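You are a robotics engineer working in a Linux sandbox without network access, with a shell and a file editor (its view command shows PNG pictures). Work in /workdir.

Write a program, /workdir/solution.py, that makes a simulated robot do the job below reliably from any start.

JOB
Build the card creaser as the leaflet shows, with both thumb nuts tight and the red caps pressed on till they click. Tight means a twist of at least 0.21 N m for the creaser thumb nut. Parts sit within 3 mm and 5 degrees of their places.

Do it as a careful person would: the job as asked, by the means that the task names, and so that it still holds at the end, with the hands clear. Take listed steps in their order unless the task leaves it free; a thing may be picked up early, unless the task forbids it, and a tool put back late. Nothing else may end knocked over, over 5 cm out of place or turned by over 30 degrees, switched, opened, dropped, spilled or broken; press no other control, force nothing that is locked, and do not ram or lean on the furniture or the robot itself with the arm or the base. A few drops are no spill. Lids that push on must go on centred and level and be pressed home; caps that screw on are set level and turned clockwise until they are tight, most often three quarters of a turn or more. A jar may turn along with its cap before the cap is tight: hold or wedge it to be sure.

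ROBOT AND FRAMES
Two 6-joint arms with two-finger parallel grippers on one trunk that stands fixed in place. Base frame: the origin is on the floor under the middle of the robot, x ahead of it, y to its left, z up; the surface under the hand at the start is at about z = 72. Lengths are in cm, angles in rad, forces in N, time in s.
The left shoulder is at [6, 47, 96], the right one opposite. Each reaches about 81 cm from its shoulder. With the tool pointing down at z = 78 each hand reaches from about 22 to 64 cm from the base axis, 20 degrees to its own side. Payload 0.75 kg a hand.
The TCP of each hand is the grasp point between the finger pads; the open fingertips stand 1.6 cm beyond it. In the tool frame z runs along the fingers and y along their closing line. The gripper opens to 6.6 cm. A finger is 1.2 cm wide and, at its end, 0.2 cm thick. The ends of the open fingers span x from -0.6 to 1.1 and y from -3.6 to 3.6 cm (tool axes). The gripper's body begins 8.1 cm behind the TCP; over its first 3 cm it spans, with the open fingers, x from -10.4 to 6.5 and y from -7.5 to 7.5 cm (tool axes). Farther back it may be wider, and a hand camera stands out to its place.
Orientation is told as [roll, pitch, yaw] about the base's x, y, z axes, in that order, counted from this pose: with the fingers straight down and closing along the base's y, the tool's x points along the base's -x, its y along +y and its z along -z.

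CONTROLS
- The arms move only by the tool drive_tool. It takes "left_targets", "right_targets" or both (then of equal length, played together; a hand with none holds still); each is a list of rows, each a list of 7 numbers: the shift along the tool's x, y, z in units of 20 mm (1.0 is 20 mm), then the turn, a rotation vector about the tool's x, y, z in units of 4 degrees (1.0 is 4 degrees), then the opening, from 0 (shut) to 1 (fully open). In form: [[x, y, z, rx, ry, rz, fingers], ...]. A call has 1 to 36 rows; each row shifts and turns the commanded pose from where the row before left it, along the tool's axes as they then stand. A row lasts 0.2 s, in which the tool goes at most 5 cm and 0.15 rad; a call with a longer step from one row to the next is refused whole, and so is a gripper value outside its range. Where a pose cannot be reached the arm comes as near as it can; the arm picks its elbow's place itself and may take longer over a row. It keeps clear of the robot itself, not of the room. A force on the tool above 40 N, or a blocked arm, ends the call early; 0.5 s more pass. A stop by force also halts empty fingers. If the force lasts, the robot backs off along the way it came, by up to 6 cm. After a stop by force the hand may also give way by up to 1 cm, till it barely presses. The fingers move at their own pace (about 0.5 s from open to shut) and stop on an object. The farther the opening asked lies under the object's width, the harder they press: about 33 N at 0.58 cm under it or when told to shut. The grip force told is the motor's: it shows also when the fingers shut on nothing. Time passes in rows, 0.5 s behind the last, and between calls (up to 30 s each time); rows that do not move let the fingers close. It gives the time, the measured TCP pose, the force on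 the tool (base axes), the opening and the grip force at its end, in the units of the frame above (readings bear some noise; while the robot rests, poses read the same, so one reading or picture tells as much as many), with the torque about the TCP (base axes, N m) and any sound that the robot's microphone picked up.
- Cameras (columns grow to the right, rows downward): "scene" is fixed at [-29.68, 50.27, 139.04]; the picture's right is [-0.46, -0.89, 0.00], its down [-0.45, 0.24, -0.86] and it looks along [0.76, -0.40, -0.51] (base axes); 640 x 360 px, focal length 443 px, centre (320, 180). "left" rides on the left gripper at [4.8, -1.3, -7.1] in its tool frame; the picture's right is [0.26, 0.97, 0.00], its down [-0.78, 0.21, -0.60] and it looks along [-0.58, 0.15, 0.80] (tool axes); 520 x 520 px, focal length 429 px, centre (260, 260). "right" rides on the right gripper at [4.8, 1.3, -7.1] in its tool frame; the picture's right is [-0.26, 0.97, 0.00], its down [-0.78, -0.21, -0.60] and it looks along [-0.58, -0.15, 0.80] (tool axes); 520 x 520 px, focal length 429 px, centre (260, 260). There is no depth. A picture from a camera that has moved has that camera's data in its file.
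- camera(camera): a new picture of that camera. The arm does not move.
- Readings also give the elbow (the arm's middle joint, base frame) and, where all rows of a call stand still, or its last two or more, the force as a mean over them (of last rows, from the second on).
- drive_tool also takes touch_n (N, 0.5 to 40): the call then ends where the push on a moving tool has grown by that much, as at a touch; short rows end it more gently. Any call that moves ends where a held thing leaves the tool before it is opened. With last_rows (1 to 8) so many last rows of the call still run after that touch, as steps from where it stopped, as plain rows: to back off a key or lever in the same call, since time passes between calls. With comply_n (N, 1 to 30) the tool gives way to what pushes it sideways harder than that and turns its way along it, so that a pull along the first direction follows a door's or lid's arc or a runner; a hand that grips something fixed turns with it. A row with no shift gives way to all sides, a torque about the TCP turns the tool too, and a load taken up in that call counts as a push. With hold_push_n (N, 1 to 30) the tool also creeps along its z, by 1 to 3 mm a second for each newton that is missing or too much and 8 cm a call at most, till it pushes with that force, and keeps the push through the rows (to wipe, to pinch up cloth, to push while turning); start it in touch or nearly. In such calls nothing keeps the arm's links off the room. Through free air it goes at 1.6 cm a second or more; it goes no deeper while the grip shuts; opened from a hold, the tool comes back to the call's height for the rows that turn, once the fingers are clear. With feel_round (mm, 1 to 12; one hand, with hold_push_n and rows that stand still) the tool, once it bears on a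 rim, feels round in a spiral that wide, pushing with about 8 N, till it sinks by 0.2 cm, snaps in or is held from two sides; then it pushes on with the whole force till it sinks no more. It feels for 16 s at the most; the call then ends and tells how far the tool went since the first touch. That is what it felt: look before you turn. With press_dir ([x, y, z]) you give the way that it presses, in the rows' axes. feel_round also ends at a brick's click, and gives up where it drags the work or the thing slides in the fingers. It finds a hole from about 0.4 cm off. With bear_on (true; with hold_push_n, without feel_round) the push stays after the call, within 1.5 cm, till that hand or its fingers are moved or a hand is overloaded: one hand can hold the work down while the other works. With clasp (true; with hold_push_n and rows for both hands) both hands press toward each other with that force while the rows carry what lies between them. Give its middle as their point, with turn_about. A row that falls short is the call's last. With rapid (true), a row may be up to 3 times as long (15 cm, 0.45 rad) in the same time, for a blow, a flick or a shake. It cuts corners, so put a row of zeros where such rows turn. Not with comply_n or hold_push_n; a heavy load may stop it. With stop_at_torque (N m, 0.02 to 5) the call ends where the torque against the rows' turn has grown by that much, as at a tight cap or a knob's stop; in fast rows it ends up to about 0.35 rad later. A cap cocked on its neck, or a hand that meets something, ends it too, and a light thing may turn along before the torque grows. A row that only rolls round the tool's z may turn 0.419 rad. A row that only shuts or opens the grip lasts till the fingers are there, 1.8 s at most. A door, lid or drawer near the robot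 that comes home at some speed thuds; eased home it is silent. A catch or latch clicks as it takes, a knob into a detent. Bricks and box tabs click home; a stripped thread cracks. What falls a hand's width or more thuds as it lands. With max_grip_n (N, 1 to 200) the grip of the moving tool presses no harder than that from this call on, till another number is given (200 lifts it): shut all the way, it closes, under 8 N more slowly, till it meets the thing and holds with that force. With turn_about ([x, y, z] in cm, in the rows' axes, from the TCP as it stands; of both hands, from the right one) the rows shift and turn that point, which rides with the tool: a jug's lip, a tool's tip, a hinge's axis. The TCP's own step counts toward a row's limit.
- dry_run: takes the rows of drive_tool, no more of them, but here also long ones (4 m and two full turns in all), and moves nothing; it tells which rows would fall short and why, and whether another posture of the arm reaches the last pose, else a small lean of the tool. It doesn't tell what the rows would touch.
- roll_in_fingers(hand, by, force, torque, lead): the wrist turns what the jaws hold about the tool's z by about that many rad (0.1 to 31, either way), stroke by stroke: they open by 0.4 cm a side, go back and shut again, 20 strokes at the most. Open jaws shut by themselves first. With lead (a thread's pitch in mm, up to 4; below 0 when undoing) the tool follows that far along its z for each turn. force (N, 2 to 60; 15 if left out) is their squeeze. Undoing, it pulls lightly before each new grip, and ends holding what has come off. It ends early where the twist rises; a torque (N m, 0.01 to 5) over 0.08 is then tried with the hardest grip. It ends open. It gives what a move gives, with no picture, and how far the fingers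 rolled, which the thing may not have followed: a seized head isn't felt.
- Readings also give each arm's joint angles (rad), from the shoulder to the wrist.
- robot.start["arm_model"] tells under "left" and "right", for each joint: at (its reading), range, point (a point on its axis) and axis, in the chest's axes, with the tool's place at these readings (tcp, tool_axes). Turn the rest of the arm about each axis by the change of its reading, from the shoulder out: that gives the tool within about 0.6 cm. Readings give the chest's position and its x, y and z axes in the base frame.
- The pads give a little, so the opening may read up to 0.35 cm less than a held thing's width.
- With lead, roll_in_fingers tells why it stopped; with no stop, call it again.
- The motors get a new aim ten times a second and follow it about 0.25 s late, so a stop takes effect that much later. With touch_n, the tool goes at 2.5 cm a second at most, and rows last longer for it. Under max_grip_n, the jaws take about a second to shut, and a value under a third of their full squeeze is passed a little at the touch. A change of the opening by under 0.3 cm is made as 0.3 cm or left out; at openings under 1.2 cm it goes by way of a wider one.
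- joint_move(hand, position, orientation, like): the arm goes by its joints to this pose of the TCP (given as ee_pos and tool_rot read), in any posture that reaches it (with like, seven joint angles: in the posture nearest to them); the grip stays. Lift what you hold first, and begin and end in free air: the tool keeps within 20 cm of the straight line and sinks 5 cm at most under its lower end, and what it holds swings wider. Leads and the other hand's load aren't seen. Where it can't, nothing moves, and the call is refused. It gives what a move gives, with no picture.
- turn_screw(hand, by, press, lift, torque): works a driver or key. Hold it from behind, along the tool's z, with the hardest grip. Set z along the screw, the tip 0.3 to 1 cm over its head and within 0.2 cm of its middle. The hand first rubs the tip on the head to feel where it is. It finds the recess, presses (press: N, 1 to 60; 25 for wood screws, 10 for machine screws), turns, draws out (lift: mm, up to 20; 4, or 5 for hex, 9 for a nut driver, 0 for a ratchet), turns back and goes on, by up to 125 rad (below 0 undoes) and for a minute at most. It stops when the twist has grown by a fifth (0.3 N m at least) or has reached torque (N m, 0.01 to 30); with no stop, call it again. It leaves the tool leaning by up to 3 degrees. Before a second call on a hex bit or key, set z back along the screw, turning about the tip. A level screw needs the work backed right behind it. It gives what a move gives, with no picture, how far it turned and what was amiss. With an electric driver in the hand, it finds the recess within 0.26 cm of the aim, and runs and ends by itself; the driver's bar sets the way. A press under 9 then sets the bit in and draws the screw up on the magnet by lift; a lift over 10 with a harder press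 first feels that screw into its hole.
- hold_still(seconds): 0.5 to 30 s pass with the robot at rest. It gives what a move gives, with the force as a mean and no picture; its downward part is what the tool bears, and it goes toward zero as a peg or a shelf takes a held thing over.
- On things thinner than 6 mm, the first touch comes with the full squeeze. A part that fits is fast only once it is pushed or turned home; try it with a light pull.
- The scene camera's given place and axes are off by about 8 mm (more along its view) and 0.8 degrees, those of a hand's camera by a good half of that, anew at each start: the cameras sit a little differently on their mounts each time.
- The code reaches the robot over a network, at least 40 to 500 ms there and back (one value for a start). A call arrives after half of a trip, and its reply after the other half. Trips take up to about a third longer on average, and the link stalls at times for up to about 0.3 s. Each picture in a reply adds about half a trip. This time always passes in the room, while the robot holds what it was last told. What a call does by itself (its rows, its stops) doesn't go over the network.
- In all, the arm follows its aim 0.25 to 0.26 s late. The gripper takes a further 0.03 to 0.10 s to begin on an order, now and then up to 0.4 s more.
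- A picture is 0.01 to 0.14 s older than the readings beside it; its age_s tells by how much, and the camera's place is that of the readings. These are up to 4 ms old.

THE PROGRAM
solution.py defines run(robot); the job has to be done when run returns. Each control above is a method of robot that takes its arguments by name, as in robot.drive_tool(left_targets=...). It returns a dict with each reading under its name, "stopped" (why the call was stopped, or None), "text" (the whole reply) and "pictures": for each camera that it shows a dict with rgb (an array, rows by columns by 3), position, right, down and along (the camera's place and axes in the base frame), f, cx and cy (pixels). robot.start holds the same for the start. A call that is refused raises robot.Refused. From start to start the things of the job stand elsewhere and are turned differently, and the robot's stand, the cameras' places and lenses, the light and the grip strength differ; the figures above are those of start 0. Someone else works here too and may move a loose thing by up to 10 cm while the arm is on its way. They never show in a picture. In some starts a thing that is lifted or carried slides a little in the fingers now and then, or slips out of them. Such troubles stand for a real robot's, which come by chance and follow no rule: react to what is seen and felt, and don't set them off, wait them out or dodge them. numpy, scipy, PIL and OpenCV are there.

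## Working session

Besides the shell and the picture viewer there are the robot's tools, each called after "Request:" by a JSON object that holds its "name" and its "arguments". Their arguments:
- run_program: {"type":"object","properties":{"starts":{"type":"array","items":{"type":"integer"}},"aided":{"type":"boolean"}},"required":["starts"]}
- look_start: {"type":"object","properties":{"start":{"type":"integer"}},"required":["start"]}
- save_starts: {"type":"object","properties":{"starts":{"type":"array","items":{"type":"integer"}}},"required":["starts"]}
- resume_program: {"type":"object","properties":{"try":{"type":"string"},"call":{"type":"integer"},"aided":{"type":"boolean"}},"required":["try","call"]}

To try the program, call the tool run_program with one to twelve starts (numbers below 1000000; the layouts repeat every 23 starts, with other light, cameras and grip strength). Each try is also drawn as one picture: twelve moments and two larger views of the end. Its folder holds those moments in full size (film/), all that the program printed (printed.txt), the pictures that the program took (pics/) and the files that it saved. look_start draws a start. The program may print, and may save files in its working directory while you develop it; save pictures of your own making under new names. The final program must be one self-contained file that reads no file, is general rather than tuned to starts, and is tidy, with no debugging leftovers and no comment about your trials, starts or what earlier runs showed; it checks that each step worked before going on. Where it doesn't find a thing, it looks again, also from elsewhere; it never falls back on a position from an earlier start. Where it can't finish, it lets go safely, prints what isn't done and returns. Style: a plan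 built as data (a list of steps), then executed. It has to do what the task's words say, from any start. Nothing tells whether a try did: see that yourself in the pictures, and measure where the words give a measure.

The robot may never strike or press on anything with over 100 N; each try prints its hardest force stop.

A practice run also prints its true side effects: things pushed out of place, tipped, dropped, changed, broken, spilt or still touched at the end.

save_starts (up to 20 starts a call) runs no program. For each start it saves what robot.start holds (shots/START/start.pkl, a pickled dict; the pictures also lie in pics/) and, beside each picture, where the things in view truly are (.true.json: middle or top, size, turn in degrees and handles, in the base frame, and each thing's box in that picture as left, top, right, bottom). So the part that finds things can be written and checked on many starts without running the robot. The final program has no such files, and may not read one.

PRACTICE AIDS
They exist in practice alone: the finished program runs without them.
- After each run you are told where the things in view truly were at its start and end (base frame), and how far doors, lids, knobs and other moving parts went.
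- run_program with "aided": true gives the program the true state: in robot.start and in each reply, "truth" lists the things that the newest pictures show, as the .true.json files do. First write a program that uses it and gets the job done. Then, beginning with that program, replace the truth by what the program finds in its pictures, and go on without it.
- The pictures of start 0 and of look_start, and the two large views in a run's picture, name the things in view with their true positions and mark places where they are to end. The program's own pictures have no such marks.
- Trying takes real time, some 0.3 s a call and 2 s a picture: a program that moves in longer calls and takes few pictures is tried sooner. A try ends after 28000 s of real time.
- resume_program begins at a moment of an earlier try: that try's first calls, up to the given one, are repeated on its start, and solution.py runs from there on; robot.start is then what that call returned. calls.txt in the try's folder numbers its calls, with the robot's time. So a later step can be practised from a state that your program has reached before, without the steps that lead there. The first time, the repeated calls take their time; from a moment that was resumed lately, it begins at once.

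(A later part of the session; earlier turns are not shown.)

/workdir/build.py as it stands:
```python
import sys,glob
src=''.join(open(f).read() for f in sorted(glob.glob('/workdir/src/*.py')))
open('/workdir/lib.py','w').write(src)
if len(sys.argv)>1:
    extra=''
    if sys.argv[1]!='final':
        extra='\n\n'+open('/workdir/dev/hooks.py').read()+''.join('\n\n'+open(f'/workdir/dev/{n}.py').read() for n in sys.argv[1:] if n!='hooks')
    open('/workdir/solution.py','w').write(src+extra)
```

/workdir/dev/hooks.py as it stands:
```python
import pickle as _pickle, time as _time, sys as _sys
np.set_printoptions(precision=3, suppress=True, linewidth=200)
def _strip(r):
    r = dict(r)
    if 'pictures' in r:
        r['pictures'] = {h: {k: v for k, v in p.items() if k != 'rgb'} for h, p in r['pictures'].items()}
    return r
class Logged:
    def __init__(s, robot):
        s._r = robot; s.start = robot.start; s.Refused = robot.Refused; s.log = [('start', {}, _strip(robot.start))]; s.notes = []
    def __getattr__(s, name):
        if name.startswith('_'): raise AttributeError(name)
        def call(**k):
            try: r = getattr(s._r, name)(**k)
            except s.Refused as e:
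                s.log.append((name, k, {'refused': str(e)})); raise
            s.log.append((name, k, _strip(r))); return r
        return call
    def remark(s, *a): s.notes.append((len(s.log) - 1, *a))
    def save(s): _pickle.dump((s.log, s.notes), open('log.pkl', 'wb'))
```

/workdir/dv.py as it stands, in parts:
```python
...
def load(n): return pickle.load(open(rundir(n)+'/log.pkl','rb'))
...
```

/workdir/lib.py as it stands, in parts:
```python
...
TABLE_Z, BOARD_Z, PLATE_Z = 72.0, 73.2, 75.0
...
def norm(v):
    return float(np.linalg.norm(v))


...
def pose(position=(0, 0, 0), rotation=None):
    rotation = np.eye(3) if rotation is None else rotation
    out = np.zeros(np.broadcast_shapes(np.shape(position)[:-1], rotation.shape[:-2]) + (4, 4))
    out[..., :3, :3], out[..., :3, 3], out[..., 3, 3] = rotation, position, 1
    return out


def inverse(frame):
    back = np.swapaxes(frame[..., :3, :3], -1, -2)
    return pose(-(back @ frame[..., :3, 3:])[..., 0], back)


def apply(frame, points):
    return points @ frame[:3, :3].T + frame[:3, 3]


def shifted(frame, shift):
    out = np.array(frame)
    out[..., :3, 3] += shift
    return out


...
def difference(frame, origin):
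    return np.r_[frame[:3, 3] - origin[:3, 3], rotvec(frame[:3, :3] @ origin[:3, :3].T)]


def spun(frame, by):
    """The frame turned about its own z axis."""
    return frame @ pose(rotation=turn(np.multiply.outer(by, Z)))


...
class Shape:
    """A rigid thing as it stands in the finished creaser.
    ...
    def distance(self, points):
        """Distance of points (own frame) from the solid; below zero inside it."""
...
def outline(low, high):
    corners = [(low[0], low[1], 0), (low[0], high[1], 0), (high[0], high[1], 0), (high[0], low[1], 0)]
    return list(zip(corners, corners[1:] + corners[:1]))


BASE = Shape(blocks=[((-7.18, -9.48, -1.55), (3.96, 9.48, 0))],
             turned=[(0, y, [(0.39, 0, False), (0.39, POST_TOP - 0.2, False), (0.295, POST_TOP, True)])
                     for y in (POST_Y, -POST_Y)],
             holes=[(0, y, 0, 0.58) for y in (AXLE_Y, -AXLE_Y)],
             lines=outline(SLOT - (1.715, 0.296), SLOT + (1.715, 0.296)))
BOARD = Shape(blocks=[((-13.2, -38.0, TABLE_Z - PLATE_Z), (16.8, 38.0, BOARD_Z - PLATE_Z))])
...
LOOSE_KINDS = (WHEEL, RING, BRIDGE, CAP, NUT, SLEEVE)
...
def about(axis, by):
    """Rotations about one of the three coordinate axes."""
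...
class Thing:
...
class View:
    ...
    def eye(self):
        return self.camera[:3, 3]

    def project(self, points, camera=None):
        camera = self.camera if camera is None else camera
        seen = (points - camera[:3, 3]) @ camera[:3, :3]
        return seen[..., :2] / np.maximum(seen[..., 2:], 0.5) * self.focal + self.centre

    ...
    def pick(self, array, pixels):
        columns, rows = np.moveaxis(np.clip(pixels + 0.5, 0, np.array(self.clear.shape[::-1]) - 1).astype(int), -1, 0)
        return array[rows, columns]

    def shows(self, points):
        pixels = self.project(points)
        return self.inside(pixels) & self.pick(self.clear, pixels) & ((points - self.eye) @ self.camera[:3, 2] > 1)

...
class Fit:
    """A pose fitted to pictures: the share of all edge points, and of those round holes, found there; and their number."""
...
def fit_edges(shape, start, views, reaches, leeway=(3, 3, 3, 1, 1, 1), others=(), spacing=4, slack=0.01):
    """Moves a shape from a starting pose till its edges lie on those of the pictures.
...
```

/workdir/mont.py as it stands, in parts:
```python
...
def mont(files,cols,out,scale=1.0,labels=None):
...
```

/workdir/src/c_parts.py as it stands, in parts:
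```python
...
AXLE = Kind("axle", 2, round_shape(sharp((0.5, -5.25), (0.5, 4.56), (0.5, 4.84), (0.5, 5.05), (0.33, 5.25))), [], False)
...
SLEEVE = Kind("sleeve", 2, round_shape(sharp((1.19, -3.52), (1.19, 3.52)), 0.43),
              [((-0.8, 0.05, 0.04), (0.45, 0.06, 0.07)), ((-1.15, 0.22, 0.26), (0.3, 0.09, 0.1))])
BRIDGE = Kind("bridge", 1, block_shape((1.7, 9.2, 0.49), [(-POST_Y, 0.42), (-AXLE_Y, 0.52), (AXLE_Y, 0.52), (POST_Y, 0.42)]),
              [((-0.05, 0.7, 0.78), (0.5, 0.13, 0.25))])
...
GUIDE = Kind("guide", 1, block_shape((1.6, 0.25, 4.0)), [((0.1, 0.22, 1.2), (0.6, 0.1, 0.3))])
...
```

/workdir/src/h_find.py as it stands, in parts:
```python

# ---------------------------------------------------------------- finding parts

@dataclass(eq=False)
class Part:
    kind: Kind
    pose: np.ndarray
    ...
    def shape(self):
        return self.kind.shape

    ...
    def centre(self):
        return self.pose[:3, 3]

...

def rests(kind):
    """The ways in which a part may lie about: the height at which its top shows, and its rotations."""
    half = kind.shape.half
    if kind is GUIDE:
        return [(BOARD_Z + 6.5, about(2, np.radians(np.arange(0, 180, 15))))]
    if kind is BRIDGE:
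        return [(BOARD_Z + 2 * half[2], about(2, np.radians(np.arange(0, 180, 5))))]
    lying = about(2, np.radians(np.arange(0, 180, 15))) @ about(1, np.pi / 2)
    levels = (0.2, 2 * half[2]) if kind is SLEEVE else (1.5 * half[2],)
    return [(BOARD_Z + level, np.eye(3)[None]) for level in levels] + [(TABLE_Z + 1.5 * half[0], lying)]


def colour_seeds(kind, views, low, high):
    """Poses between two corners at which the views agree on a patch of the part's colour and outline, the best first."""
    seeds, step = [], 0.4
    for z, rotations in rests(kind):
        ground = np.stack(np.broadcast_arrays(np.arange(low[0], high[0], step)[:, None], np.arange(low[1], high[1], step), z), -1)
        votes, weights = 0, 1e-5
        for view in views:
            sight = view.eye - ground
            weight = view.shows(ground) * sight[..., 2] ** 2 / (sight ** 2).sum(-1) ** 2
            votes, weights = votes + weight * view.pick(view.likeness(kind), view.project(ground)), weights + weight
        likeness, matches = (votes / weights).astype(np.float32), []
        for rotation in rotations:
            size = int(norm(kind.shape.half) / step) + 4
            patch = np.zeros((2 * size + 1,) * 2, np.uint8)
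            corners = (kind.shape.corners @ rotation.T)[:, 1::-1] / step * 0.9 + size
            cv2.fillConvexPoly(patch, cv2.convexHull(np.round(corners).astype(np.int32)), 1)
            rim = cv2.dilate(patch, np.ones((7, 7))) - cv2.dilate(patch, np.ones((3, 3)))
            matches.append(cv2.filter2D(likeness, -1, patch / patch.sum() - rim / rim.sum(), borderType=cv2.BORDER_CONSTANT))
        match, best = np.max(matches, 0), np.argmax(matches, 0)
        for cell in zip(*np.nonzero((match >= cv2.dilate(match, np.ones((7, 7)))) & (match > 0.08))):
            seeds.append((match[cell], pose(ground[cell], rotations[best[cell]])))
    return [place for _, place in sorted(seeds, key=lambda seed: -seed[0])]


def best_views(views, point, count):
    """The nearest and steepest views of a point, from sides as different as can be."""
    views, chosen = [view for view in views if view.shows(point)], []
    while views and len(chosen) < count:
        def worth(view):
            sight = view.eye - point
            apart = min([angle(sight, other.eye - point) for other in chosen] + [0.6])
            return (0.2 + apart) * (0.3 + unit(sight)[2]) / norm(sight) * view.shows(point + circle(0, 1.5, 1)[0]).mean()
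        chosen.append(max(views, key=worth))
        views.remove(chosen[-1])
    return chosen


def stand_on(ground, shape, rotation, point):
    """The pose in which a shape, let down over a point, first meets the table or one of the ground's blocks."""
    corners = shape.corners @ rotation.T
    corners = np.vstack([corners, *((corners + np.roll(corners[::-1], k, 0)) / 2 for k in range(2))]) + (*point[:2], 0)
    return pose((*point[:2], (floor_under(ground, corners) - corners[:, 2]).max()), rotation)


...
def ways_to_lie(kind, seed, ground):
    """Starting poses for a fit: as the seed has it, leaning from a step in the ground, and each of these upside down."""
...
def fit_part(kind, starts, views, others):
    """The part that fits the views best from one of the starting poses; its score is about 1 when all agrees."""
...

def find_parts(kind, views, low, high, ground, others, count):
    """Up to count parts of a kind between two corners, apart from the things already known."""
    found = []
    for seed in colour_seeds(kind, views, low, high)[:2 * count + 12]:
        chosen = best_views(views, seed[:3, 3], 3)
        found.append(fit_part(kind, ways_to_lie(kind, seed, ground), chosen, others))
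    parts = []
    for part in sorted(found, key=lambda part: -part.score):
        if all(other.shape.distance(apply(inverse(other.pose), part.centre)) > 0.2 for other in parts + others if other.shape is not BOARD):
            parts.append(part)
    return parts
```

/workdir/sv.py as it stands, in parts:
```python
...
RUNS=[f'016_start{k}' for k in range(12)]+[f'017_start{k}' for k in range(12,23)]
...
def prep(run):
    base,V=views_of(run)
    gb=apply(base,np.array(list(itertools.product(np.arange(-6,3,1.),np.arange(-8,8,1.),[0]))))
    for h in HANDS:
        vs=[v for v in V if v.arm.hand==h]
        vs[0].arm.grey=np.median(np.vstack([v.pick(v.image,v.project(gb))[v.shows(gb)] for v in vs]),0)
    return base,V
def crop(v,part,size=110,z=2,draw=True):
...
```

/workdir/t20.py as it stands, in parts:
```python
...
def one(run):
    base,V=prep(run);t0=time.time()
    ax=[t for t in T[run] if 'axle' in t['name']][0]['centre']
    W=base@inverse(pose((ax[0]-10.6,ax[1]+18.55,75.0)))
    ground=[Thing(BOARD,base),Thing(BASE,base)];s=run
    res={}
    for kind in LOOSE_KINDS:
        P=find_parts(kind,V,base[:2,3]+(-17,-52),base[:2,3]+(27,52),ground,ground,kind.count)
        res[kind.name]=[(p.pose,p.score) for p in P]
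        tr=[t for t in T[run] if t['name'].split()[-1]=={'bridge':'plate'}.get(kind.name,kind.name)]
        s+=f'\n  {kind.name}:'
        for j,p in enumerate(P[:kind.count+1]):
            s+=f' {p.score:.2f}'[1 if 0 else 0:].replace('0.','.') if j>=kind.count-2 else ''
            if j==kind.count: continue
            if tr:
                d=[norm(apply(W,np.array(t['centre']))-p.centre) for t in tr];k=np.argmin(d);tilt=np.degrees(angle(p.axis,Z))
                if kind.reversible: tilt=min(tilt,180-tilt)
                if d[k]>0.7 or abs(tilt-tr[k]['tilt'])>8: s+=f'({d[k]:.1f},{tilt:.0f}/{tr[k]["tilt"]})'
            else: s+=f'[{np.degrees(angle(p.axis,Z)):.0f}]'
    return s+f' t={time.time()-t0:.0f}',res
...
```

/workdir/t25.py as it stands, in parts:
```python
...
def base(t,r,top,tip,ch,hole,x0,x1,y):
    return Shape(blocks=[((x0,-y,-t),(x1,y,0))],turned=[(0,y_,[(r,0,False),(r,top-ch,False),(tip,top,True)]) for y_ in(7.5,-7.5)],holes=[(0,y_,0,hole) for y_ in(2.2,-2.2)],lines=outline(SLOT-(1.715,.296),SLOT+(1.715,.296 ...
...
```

View /workdir/v/a.png

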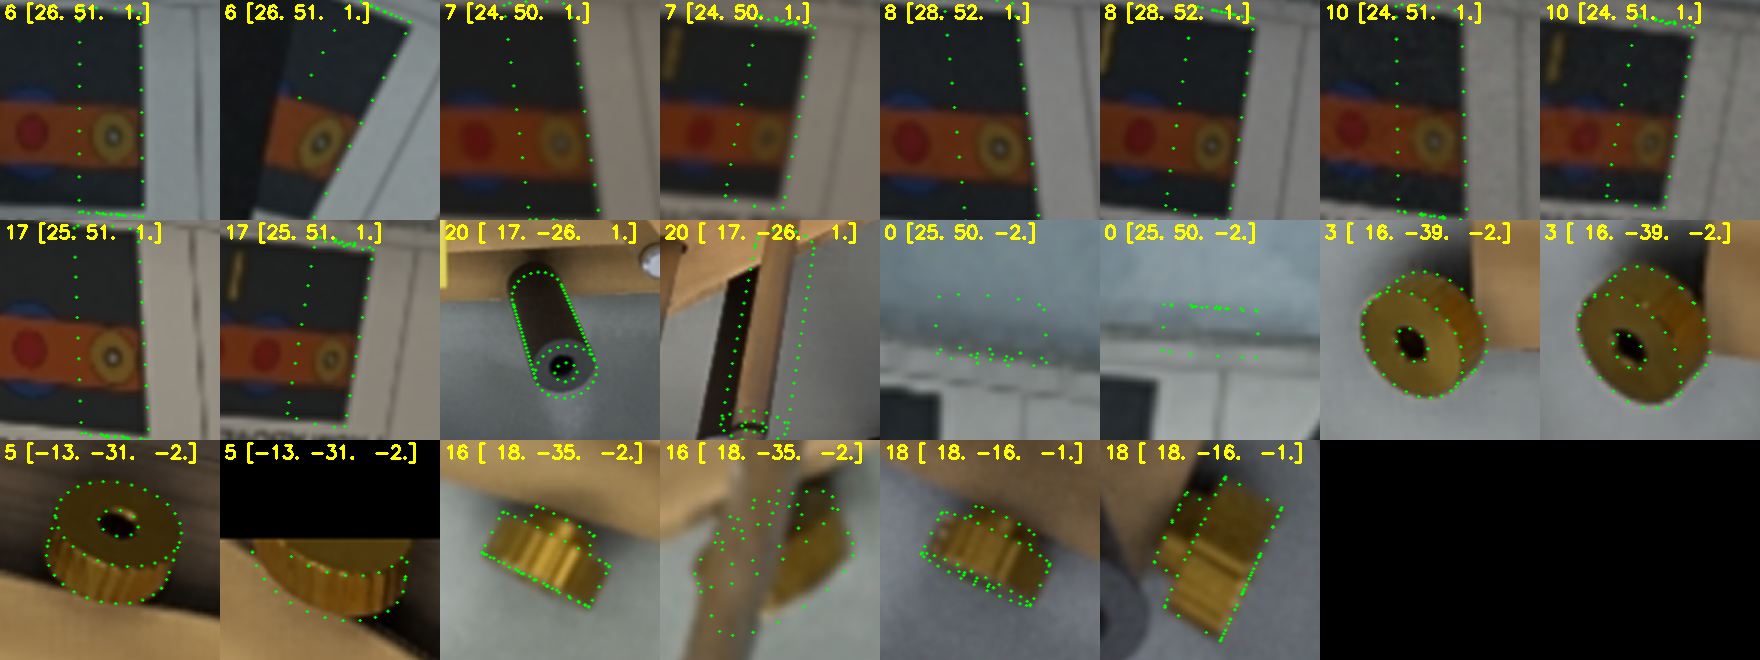

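```bash
cd /workdir; python3 - <<'E'
s=open('src/h_find.py').read()
a=s.index('def rests');b=s.index('def best_views')
s=s[:a]+'''def rests(kind):
    """The ways in which a part may lie about: the heights at which its outline shows, and its rotations."""
    half, yaws = kind.shape.half, about(2, np.radians(np.arange(0, 180, 6)))
    if kind is GUIDE:
        return [(BOARD_Z + np.array([3.5, 6, 8.2]), yaws)]
    if kind is BRIDGE:
        return [([BOARD_Z + 2 * half[2]], yaws)]
    levels = np.array([0.2, 2 * half[2]] if kind is SLEEVE else [1.5 * half[2]])
    return [(BOARD_Z + levels, np.eye(3)[None]), ([TABLE_Z + 1.5 * half[0]], yaws[::2] @ about(1, np.pi / 2))]


def colour_map(kind, views, ground):
    """How like the kind's colour each point looks, with near and steep views counting most."""
    votes, weights = 0, 1e-5
    for view in views:
        sight = view.eye - ground
        weight = view.shows(ground) * sight[..., 2] ** 2 / (sight ** 2).sum(-1) ** 2
        votes, weights = votes + weight * view.pick(view.likeness(kind), view.project(ground)), weights + weight
    return (votes / weights).astype(np.float32)


def colour_seeds(kind, views, low, high):
    """Poses between two corners at which the views agree on a patch of the part's colour and outline, the best first."""
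    seeds, step = [], 0.4
    xs, ys = (np.arange(low[k] - 4, high[k] + 4, step) for k in (0, 1))
    grid = np.stack(np.broadcast_arrays(xs[:, None], ys, 0), -1)
    for levels, rotations in rests(kind):
        likeness, matches = np.mean([colour_map(kind, views, grid + z * Z) for z in levels], 0), []
        for rotation in rotations:
            size = int(norm(kind.shape.half) / step) + 4
            patch = np.zeros((2 * size + 1,) * 2, np.uint8)
            corners = (kind.shape.corners @ rotation.T)[:, 1::-1] / step * 0.9 + size
            cv2.fillConvexPoly(patch, cv2.convexHull(np.round(corners).astype(np.int32)), 1)
            rim = cv2.dilate(patch, np.ones((7, 7))) - cv2.dilate(patch, np.ones((3, 3)))
            matches.append(cv2.filter2D(likeness, -1, patch / patch.sum() - rim / rim.sum(), borderType=cv2.BORDER_CONSTANT))
        match, best = np.max(matches, 0), np.argmax(matches, 0)
        peaks = (match >= cv2.dilate(match, np.ones((7, 7)))) & (match > 0.08)
        for cell in zip(*np.nonzero(peaks & ((grid[..., :2] > low) & (grid[..., :2] < high)).all(-1))):
            seeds.append((match[cell], pose(grid[cell] + np.mean(levels) * Z, rotations[best[cell]])))
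    return [place for _, place in sorted(seeds, key=lambda seed: -seed[0])]


'''+s[b:]
s=s.replace('''        found.append(fit_part(kind, ways_to_lie(kind, seed, ground), chosen, others))
''','''        part = fit_part(kind, ways_to_lie(kind, seed, ground), chosen, others)
        afloat = part.centre[2] - stand_on(ground, kind.shape, part.pose[:3, :3], part.centre)[2, 3]
        part.score *= np.exp(-0.5 * max(abs(afloat) - 0.6, 0) ** 2 / 0.3 ** 2)
        found.append(part)
''')
s+='''

def find_rack(views, low, high, others):
    """The pose of the rack that holds the axles and the guide, found by the guide's colour; or None."""
    fits = []
    for seed in colour_seeds(GUIDE, views, low, high)[:3]:
        guide = pose((*seed[:2, 3], RACK_TOP + GUIDE_IN_RACK[2]), seed[:3, :3])
        guide = fit_part(GUIDE, [spun(guide, by) for by in (0, 0.5, -0.5)], best_views(views, guide[:3, 3], 3), others).pose
        for by in (0, np.pi):
            rotation = about(2, np.arctan2(guide[1, 0], guide[0, 0]) + by)
            start = pose((*(guide[:3, 3] - rotation @ GUIDE_IN_RACK)[:2], RACK_TOP), rotation)
            fits.append(fit_edges(FULL_RACK, start, best_views(views, start[:3, 3], 4), (14, 12, 9, 6, 4, 3, 2, 1.5, 1),
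                                  (1, 1, 0.2, 0.01, 0.01, 0.2), others, 6, slack=2))
    best = max(fits, key=lambda fit: fit.support, default=Fit(None))
    return best.pose if best.support > 0.5 else None
'''
open('src/h_find.py','w').write(s)
s=open('src/c_parts.py').read()
s+='''
RACK_TOP = 76.0
GUIDE_IN_RACK, AXLES_IN_RACK = np.array([0, -6.5, 1.8]), np.array([(0, 6.0, 3.05), (0, 0, 3.05)])
RACK = Shape(blocks=[((-2.77, -9.9, BOARD_Z - RACK_TOP), (2.77, 8.95, 0))])
FULL_RACK = Shape(blocks=RACK.blocks + [(GUIDE_IN_RACK - GUIDE.shape.half, GUIDE_IN_RACK + GUIDE.shape.half)],
                  turned=[(x, y, [(0.5, 0, False), (0.5, z + 5.05, True)]) for x, y, z in AXLES_IN_RACK])
'''
open('src/c_parts.py','w').write(s)
s=open('t20.py').read().replace('(-17,-52)','(-17,-47)').replace('(27,52)','(23,47)')
s=s.replace("    res={}\n","""    res={}
    rack=find_rack(V,base[:2,3]+(-17,-47),base[:2,3]+(23,47),ground);s+=f' {difference(rack,base).round(2)[[0,1,2,5]]}'
    others=ground+[Part(AXLE,rack@pose(a)) for a in AXLES_IN_RACK]+[Part(GUIDE,rack@pose(GUIDE_IN_RACK)),Thing(RACK,rack)];res['rack']=[(rack,1)]
""").replace("ground,ground,kind.count)","ground,others,kind.count);others+=P[:kind.count]")
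open('t20.py','w').write(s)
E
python3 build.py; export OMP_NUM_THREADS=1 OPENBLAS_NUM_THREADS=1; python3 t20.py | cut -c10-
```

```text
0 [ 10.69 -24.49   0.9    0.  ] | wheel: .87 .83 .20 | ring: .96 .79 .45 | bridge: 1.06 | cap: .97[1] .92[1] | nut: .90[54] .72[90] | sleeve: .91 .90 .23 t=9
1 [ 10.69 -24.43   1.13   0.  ] | wheel: .80 .72 .13 | ring: .93 .79 .39 | bridge: 1.08 -.00 | cap: .99[0] .91[1] | nut: .95[2] .71[90] | sleeve: .99 .80 .52 t=8
2 [ 10.64 -24.34   1.14  -0.  ] | wheel: .84 .75 .15 | ring: .96 .80 .41 | bridge: 1.09 .12 | cap: .94[0] .94[1] | nut: .92(17.0,0/0) .88 | sleeve: .87 .84 .20 t=8
3 [  9.97 -24.69   0.99  -0.  ] | wheel: .87 .83 .09 | ring: .95 .92 .38 | bridge: 1.07 | cap: .99[1] .92[1] | nut: .96 .89(34.1,25/0) .09 | sleeve: .95 .41(27.5,89/0) .20 t=9
4 [ 10.75 -24.26   1.13  -0.  ] | wheel: .83 .83 .24 | ring: .96 .96 .30 | bridge: 1.07 .00 | cap: 1.02[178] .97[0] | nut: .96[1] .90[1] | sleeve: .94 .86 .32 t=8
5 [ 10.88 -24.34   1.19  -0.  ] | wheel: .83 .80 .18 | ring: .91 .78 .54 | bridge: 1.08 .00 | cap: .97[1] .95[2] | nut: .90(18.2,0/49) .60 | sleeve: .93 .90 .28 t=9
6 [ 10.63 -24.23   1.36  -0.  ] | wheel: .86 .69 .21 | ring: .98 .97 .48 | bridge: 1.04 | cap: .98[0] .97[1] | nut: .98[2] .93[0] | sleeve: .96 .90 .16 t=8
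7 [  9.98 -24.48   1.33  -0.  ] | wheel: .86 .84 .21 | ring: .86 .76 .36 | bridge: 1.04 | cap: .98[2] .95[1] | nut: .88[1] .82[1] | sleeve: .89 .22 .18 t=8
8 [ 10.67 -24.36   0.97  -0.  ] | wheel: .85 .84 .13 | ring: .75 .74 .35 | bridge: .96 | cap: .98[1] .94[1] | nut: .93 .90 | sleeve: .91 .19(77.5,89/0) .18 t=9
9 [ 10.16 -24.6    1.03   0.  ] | wheel: .84 .82 .10 | ring: .96 .93 .57 | bridge: 1.07 -.00 | cap: .97[2] .72[7] | nut: .88[1] .87[1] | sleeve: .88 .79 .21 t=8
10 [ 10.44 -24.4    1.06  -0.  ] | wheel: .85 .80 .11 | ring: .96 .95 .61 | bridge: .98 -.00 | cap: .97[1] .93[2] | nut: .92(31.4,0/0) .87 .05 | sleeve: .95 .91 .25 t=9
11 [ 10.45 -24.38   1.11  -0.  ] | wheel: .84 .84 .17 | ring: .90 .80 .40 | bridge: 1.07 -.00 | cap: .89[2] .78[20] | nut: .92 .76 | sleeve: .94 .91 .21 t=8
12 [ 10.57 -24.42   1.01  -0.  ] | wheel: .82 .43(0.6,17/29) .06 | ring: .98 .85 .61 | bridge: 1.08 .00 | cap: .89[3] .57[9] | nut: .87 .86(36.9,1/0) | sleeve: .98 .83 .30 t=8
13 [ 10.42 -24.47   1.1   -0.  ] | wheel: .85 .79 .17 | ring: .96 .96 .54 | bridge: 1.06 | cap: .97[1] .92[2] | nut: .93 .90(25.0,0/0) | sleeve: .92 .92 .27 t=8
14 [ 10.17 -24.44   1.26  -0.  ] | wheel: .84 .83 .12 | ring: .93 .92 .23 | bridge: 1.05 -.00 | cap: .98[2] .98[1] | nut: .91 .91 | sleeve: .95 .84 .22 t=7
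15 [  9.98 -24.62   1.04   0.  ] | wheel: .86 .86 .17 | ring: .94 .84 .42 | bridge: 1.08 .00 | cap: .99[1] .93[9] | nut: .90 .85(24.4,1/0) .03 | sleeve: .93 .82 .15 t=9
16 [ 10.27 -24.57   1.13   0.  ] | wheel: .85 .82 .33 | ring: .91 .73 .52 | bridge: .98 | cap: .97[6] .95[1] | nut: .86[1] .68[62] -.00 | sleeve: .96 .66 .29 t=9
17 [ 10.42 -24.52   1.04  -0.  ] | wheel: .83 .78 .18 | ring: .85 .81 .51 | bridge: 1.02 | cap: .99[1] .97[1] | nut: .92 .91(19.5,2/0) | sleeve: .89 .83 .21 t=8
18 [ 10.49 -24.38   1.23   0.  ] | wheel: .83 .81 .25 | ring: .80 .71 .27 | bridge: .99 | cap: .90[1] .87[3] | nut: .94[1] .70[56] | sleeve: .94 .84 .32 t=9
19 [ 10.59 -24.24   1.08   0.  ] | wheel: .88 .87 .14 | ring: .84 .77 .35 | bridge: 1.07 -.00 | cap: .98[4] .90[1] | nut: .90[0] .87[0] | sleeve: .99 .85 .14 t=9
20 [ 10.15 -24.55   1.15   0.  ] | wheel: .87 .85 .36 | ring: .94 .86 .42 | bridge: 1.03 | cap: .95[1] .84[87] | nut: .95[0] .91[2] | sleeve: .84 .25(68.9,84/0) .19 t=8
21 [ 10.46 -24.42   1.04  -0.  ] | wheel: .84 .84 .23 | ring: .93 .91 .33 | bridge: 1.03 .00 | cap: .97[1] .93[1] | nut: .95[1] .84[1] | sleeve: .96 .85 .30 t=8
22 [ 10.87 -24.23   1.16  -0.  ] | wheel: .82 .80 .08 | ring: .97 .80 .47 | bridge: 1.08 .00 | cap: .97[0] .95[0] | nut: .87 .85(10.7,1/0) | sleeve: .97 .92 .23 t=9
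```

```bash
cd /workdir; python3 - <<'E'
s=open('src/h_find.py').read()
s=s.replace('''        afloat = part.centre[2] - stand_on(ground, kind.shape, part.pose[:3, :3], part.centre)[2, 3]
        part.score *= np.exp(-0.5 * max(abs(afloat) - 0.6, 0) ** 2 / 0.3 ** 2)
''','''        lowest, highest = (stand_on(under, kind.shape, part.pose[:3, :3], part.centre)[2, 3] for under in ([], ground))
        astray = max(lowest - part.centre[2], part.centre[2] - highest, 0.6) - 0.6
        part.score *= np.exp(-0.5 * (astray / 0.3) ** 2)
''')
open('src/h_find.py','w').write(s)
E
python3 build.py
cat > t26.py <<'E'
from sv import *
import pickle
R=pickle.load(open('found.pkl','rb'));T=pickle.load(open('truth.pkl','rb'));K={k.name:k for k in LOOSE_KINDS}
ims=[];labs=[]
for k in (3,7,8,20):
    run=RUNS[k];base,V=prep(run);ground=[Thing(BOARD,base),Thing(BASE,base)];rack=R[run]['rack'][0][0]
    others=ground+[Part(AXLE,rack@pose(a)) for a in AXLES_IN_RACK]+[Part(GUIDE,rack@pose(GUIDE_IN_RACK)),Thing(RACK,rack)]
    ax=[t for t in T[run] if 'axle' in t['name']][0]['centre'];W=base@inverse(pose((ax[0]-10.6,ax[1]+18.55,75)))
    S=colour_seeds(SLEEVE,V,base[:2,3]+(-17,-47),base[:2,3]+(23,47))
    for t in T[run]:
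        if 'sleeve' in t['name']:
            c=apply(W,np.array(t['centre']));d=[norm((s[:3,3]-c)[:2]) for s in S]
            if norm(c-R[run]['sleeve'][0][0][:3,3])<1: continue
            print(k,(c-base[:3,3]).round(1),len(S),[(j,round(d[j],1),round(float(S[j][2,3]),1)) for j in range(len(S)) if d[j]<2.5])
            j=np.argmin(d);vs=best_views(V,S[j][:3,3],3);st=ways_to_lie(SLEEVE,S[j],ground);p=fit_part(SLEEVE,st,vs,others);print(p.score,p.centre-c,st[0][:3,3]-c)
            ims+=[crop(v,p) for v in vs]+[crop(vs[0],Part(SLEEVE,st[0]))]
mont(ims,8,'v/a.png')
E
python3 t26.py
```

```text
3 [ 15.7 -12.7   1.8] 53 [(28, 0.9, 76.8)]
0.9220612480923082 [-0.031  0.031 -0.168] [ 0.936  0.145 -0.08 ]
7 [-11.6  -6.3   1.8] 41 [(2, 1.0, 76.8), (5, 2.3, 73.8)]
0.22165526110172598 [-0.499 -0.025  0.091] [-1.032  0.127 -0.08 ]
8 [-10.5 -41.9  -1.9] 31 [(0, 0.6, 73.8), (3, 1.1, 76.8)]
0.33588674771724925 [-0.553  0.135  0.139] [-0.543  0.111  0.09 ]
20 [ 16.1 -26.6   1.8] 58 [(17, 0.9, 76.8), (25, 2.4, 76.8)]
0.9790331227970543 [ 0.014  0.078 -0.168] [ 0.853  0.405 -0.08 ]
```

View /workdir/v/a.png

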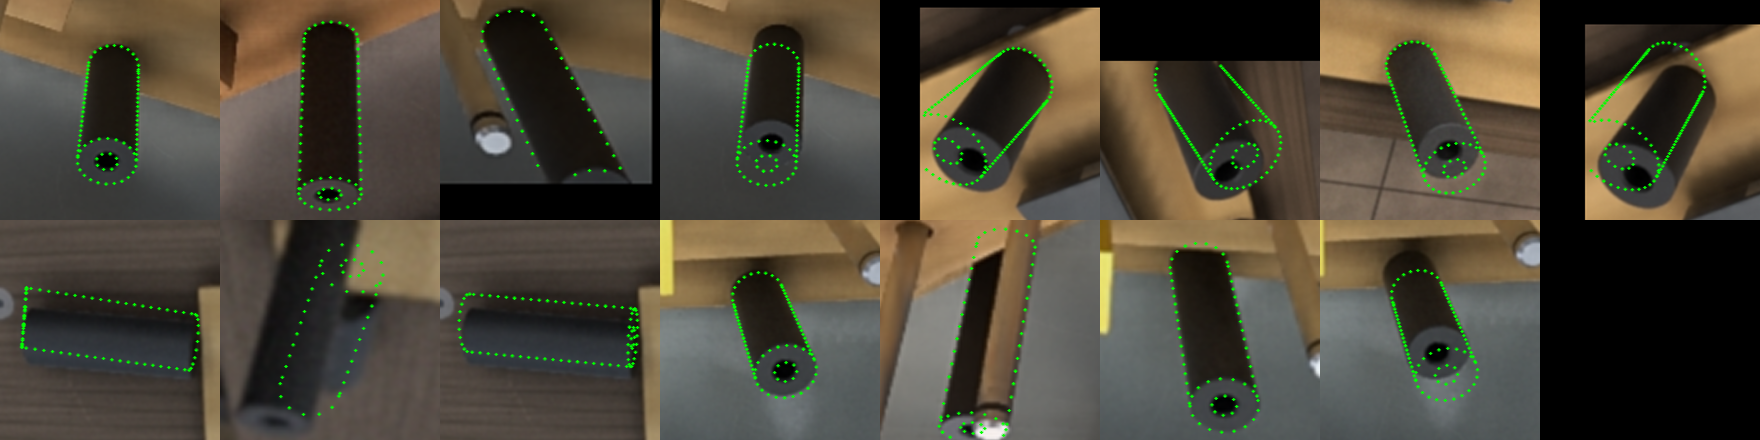

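```bash
cd /workdir; python3 - <<'E'
s=open('src/h_find.py').read()
s=s.replace('''        for cell in zip(*np.nonzero(peaks & ((grid[..., :2] > low) & (grid[..., :2] < high)).all(-1))):
            seeds.append((match[cell], pose(grid[cell] + np.mean(levels) * Z, rotations[best[cell]])))
    return [place for _, place in sorted(seeds, key=lambda seed: -seed[0])]
''','''        peaks &= ((grid[..., :2] > low) & (grid[..., :2] < high)).all(-1)
        for cell in sorted(zip(*np.nonzero(peaks)), key=lambda cell: -match[cell])[:count]:
            seeds.append(pose(grid[cell] + np.mean(levels) * Z, rotations[best[cell]]))
    return seeds
''').replace('def colour_seeds(kind, views, low, high):','def colour_seeds(kind, views, low, high, count):').replace("colour and outline, the best first.","colour and outline.")
s=s.replace("colour_seeds(GUIDE, views, low, high)[:3]","colour_seeds(GUIDE, views, low, high, 3)")
a=s.index('def find_parts');b=s.index('def find_rack')
s=s[:a]+'''def find_parts(kind, views, low, high, ground, others, count):
    """Up to count parts of a kind between two corners, apart from the things already known; the surest first."""
    def apart(place, things):
        return all(thing.shape.distance(apply(inverse(thing.pose), place[:3, 3])) > 0.2 for thing in things)

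    solid, parts, doubtful = [thing for thing in others if thing.shape is not BOARD], [], []
    trials = [ways_to_lie(kind, seed, ground) for seed in colour_seeds(kind, views, low, high, count + 10)]
    for shifts in ([0 * X], 0.7 * np.array([X, -X, Y, -Y])):
        for starts in trials:
            if len(parts) < count and apart(starts[0], parts):
                part = fit_part(kind, [shifted(start, shift) for start in starts for shift in shifts],
                                best_views(views, starts[0][:3, 3], 3), others + parts)
                lowest, highest = (stand_on(under, kind.shape, part.pose[:3, :3], part.centre)[2, 3] for under in ([], ground))
                astray = max(lowest - part.centre[2], part.centre[2] - highest, 0.6) - 0.6
                part.score *= np.exp(-0.5 * (astray / 0.3) ** 2) * apart(part.pose, solid + parts)
                (parts if part.score > SURE else doubtful).append(part)
    for part in sorted(doubtful, key=lambda part: -part.score):
        parts += [part] * (len(parts) < count and part.score > LIKELY and apart(part.pose, parts))
    return sorted(parts, key=lambda part: -part.score)


'''+s[b:]
s=s.replace('''# ---------------------------------------------------------------- finding parts
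''','''# ---------------------------------------------------------------- finding parts

SURE, LIKELY = 0.72, 0.45

''')
open('src/h_find.py','w').write(s)
E
python3 build.py; export OMP_NUM_THREADS=1 OPENBLAS_NUM_THREADS=1; python3 t20.py | cut -c10- | sed 's/\[[^]]* [^]]*\] //'
```

```text
0 | wheel: .87 .83 | ring: .96 .79 | bridge: 1.06 | cap: .97[1] .92[1] | nut: .90[54] .72[90] | sleeve: .91 .90 t=6
1 | wheel: .80 .72 | ring: .93 .79 | bridge: 1.08 | cap: .96[0] .91[1] | nut: .95[2] .71[90] | sleeve: .99 .80 t=8
2 | wheel: .84 .74 | ring: .96 .76 | bridge: 1.09 | cap: .94[0] .94[1] | nut: .92(17.0,0/0) .88 | sleeve: .87 .84 t=7
3 | wheel: .87 .83 | ring: .96 .92 | bridge: 1.07 | cap: .99[1] .92[1] | nut: .92 .89(34.1,25/0) | sleeve: .95 .92 t=7
4 | wheel: .83 .83 | ring: .96 .96 | bridge: 1.06 | cap: 1.02[178] .97[0] | nut: .96[1] .94[1] | sleeve: .94 .86 t=6
5 | wheel: .83 .80 | ring: .91 .78 | bridge: 1.07 | cap: .97[1] .95[2] | nut: .90(18.2,0/49) .60 | sleeve: .93 .90 t=8
6 | wheel: .86 .70 | ring: .99 .98 | bridge: 1.04 | cap: .98[0] .97[1] | nut: .98[2] .93[0] | sleeve: .96 .90 t=8
7 | wheel: .86 .84 | ring: .86 .76 | bridge: 1.04 | cap: .98[2] .95[1] | nut: .88[1] .82[1] | sleeve: .89 .87 t=7
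8 | wheel: .85 .84 | ring: .75 .72 | bridge: .96 | cap: .98[0] .98[1] | nut: .93 .90 | sleeve: .91 .73 t=13
9 | wheel: .84 .82 | ring: .96 .93 | bridge: 1.07 | cap: .97[2] .73[8] | nut: .92[2] .87[1] | sleeve: .88 .79 t=6
10 | wheel: .85 .80 | ring: .96 .95 | bridge: .98 | cap: .97[2] .97[1] | nut: .92(31.4,0/0) .87 | sleeve: .95 .91 t=6
11 | wheel: .84 .84 | ring: .90 .80 | bridge: 1.07 | cap: .89[2] .78[20] | nut: .92 .76 | sleeve: .94 .91 t=7
12 | wheel: .82 .69 | ring: .98 .85 | bridge: 1.08 | cap: .89[3] .61[8] | nut: .87 .86(36.9,1/0) | sleeve: .98 .83 t=8
13 | wheel: .85 .79 | ring: .96 .96 | bridge: 1.06 | cap: .97[1] .92[2] | nut: .93 .92(25.0,1/0) | sleeve: .92 .92 t=6
14 | wheel: .84 .83 | ring: .93 .92 | bridge: 1.05 | cap: .98[2] .98[1] | nut: .92 .83 | sleeve: .95 .84 t=6
15 | wheel: .86 .86 | ring: .94 .84 | bridge: 1.08 | cap: .99[1] .93[9] | nut: .90 .85(24.4,1/0) | sleeve: .93 .82 t=6
16 | wheel: .85 .82 | ring: .87 .73 | bridge: .98 | cap: .99[0] .95[1] | nut: .86[1] .68[62] | sleeve: .96 .66 t=13
17 | wheel: .83 .78 | ring: .85 .81 | bridge: 1.02 | cap: .99[1] .97[1] | nut: .94(19.5,1/0) .92 | sleeve: .89 .83 t=6
18 | wheel: .83 .81 | ring: .80 .71 | bridge: .99 | cap: .90[1] .87[3] | nut: .94[1] .71[57] | sleeve: .94 .88 t=16
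19 | wheel: .88 .87 | ring: .84 .77 | bridge: 1.07 | cap: .98[4] .91[0] | nut: .90[0] .87[0] | sleeve: .99 .85 t=7
20 | wheel: .87 .85 | ring: .94 .86 | bridge: 1.03 | cap: .95[1] .84[87] | nut: .95[0] .91[2] | sleeve: .98 .84 t=6
21 | wheel: .84 .84 | ring: .93 .91 | bridge: 1.03 | cap: .97[1] .93[1] | nut: .95[1] .84[1] | sleeve: .96 .85 t=6
22 | wheel: .82 .80 | ring: .97 .80 | bridge: 1.08 | cap: .97[0] .95[0] | nut: .87 .85(10.7,1/0) | sleeve: .97 .92 t=6
```

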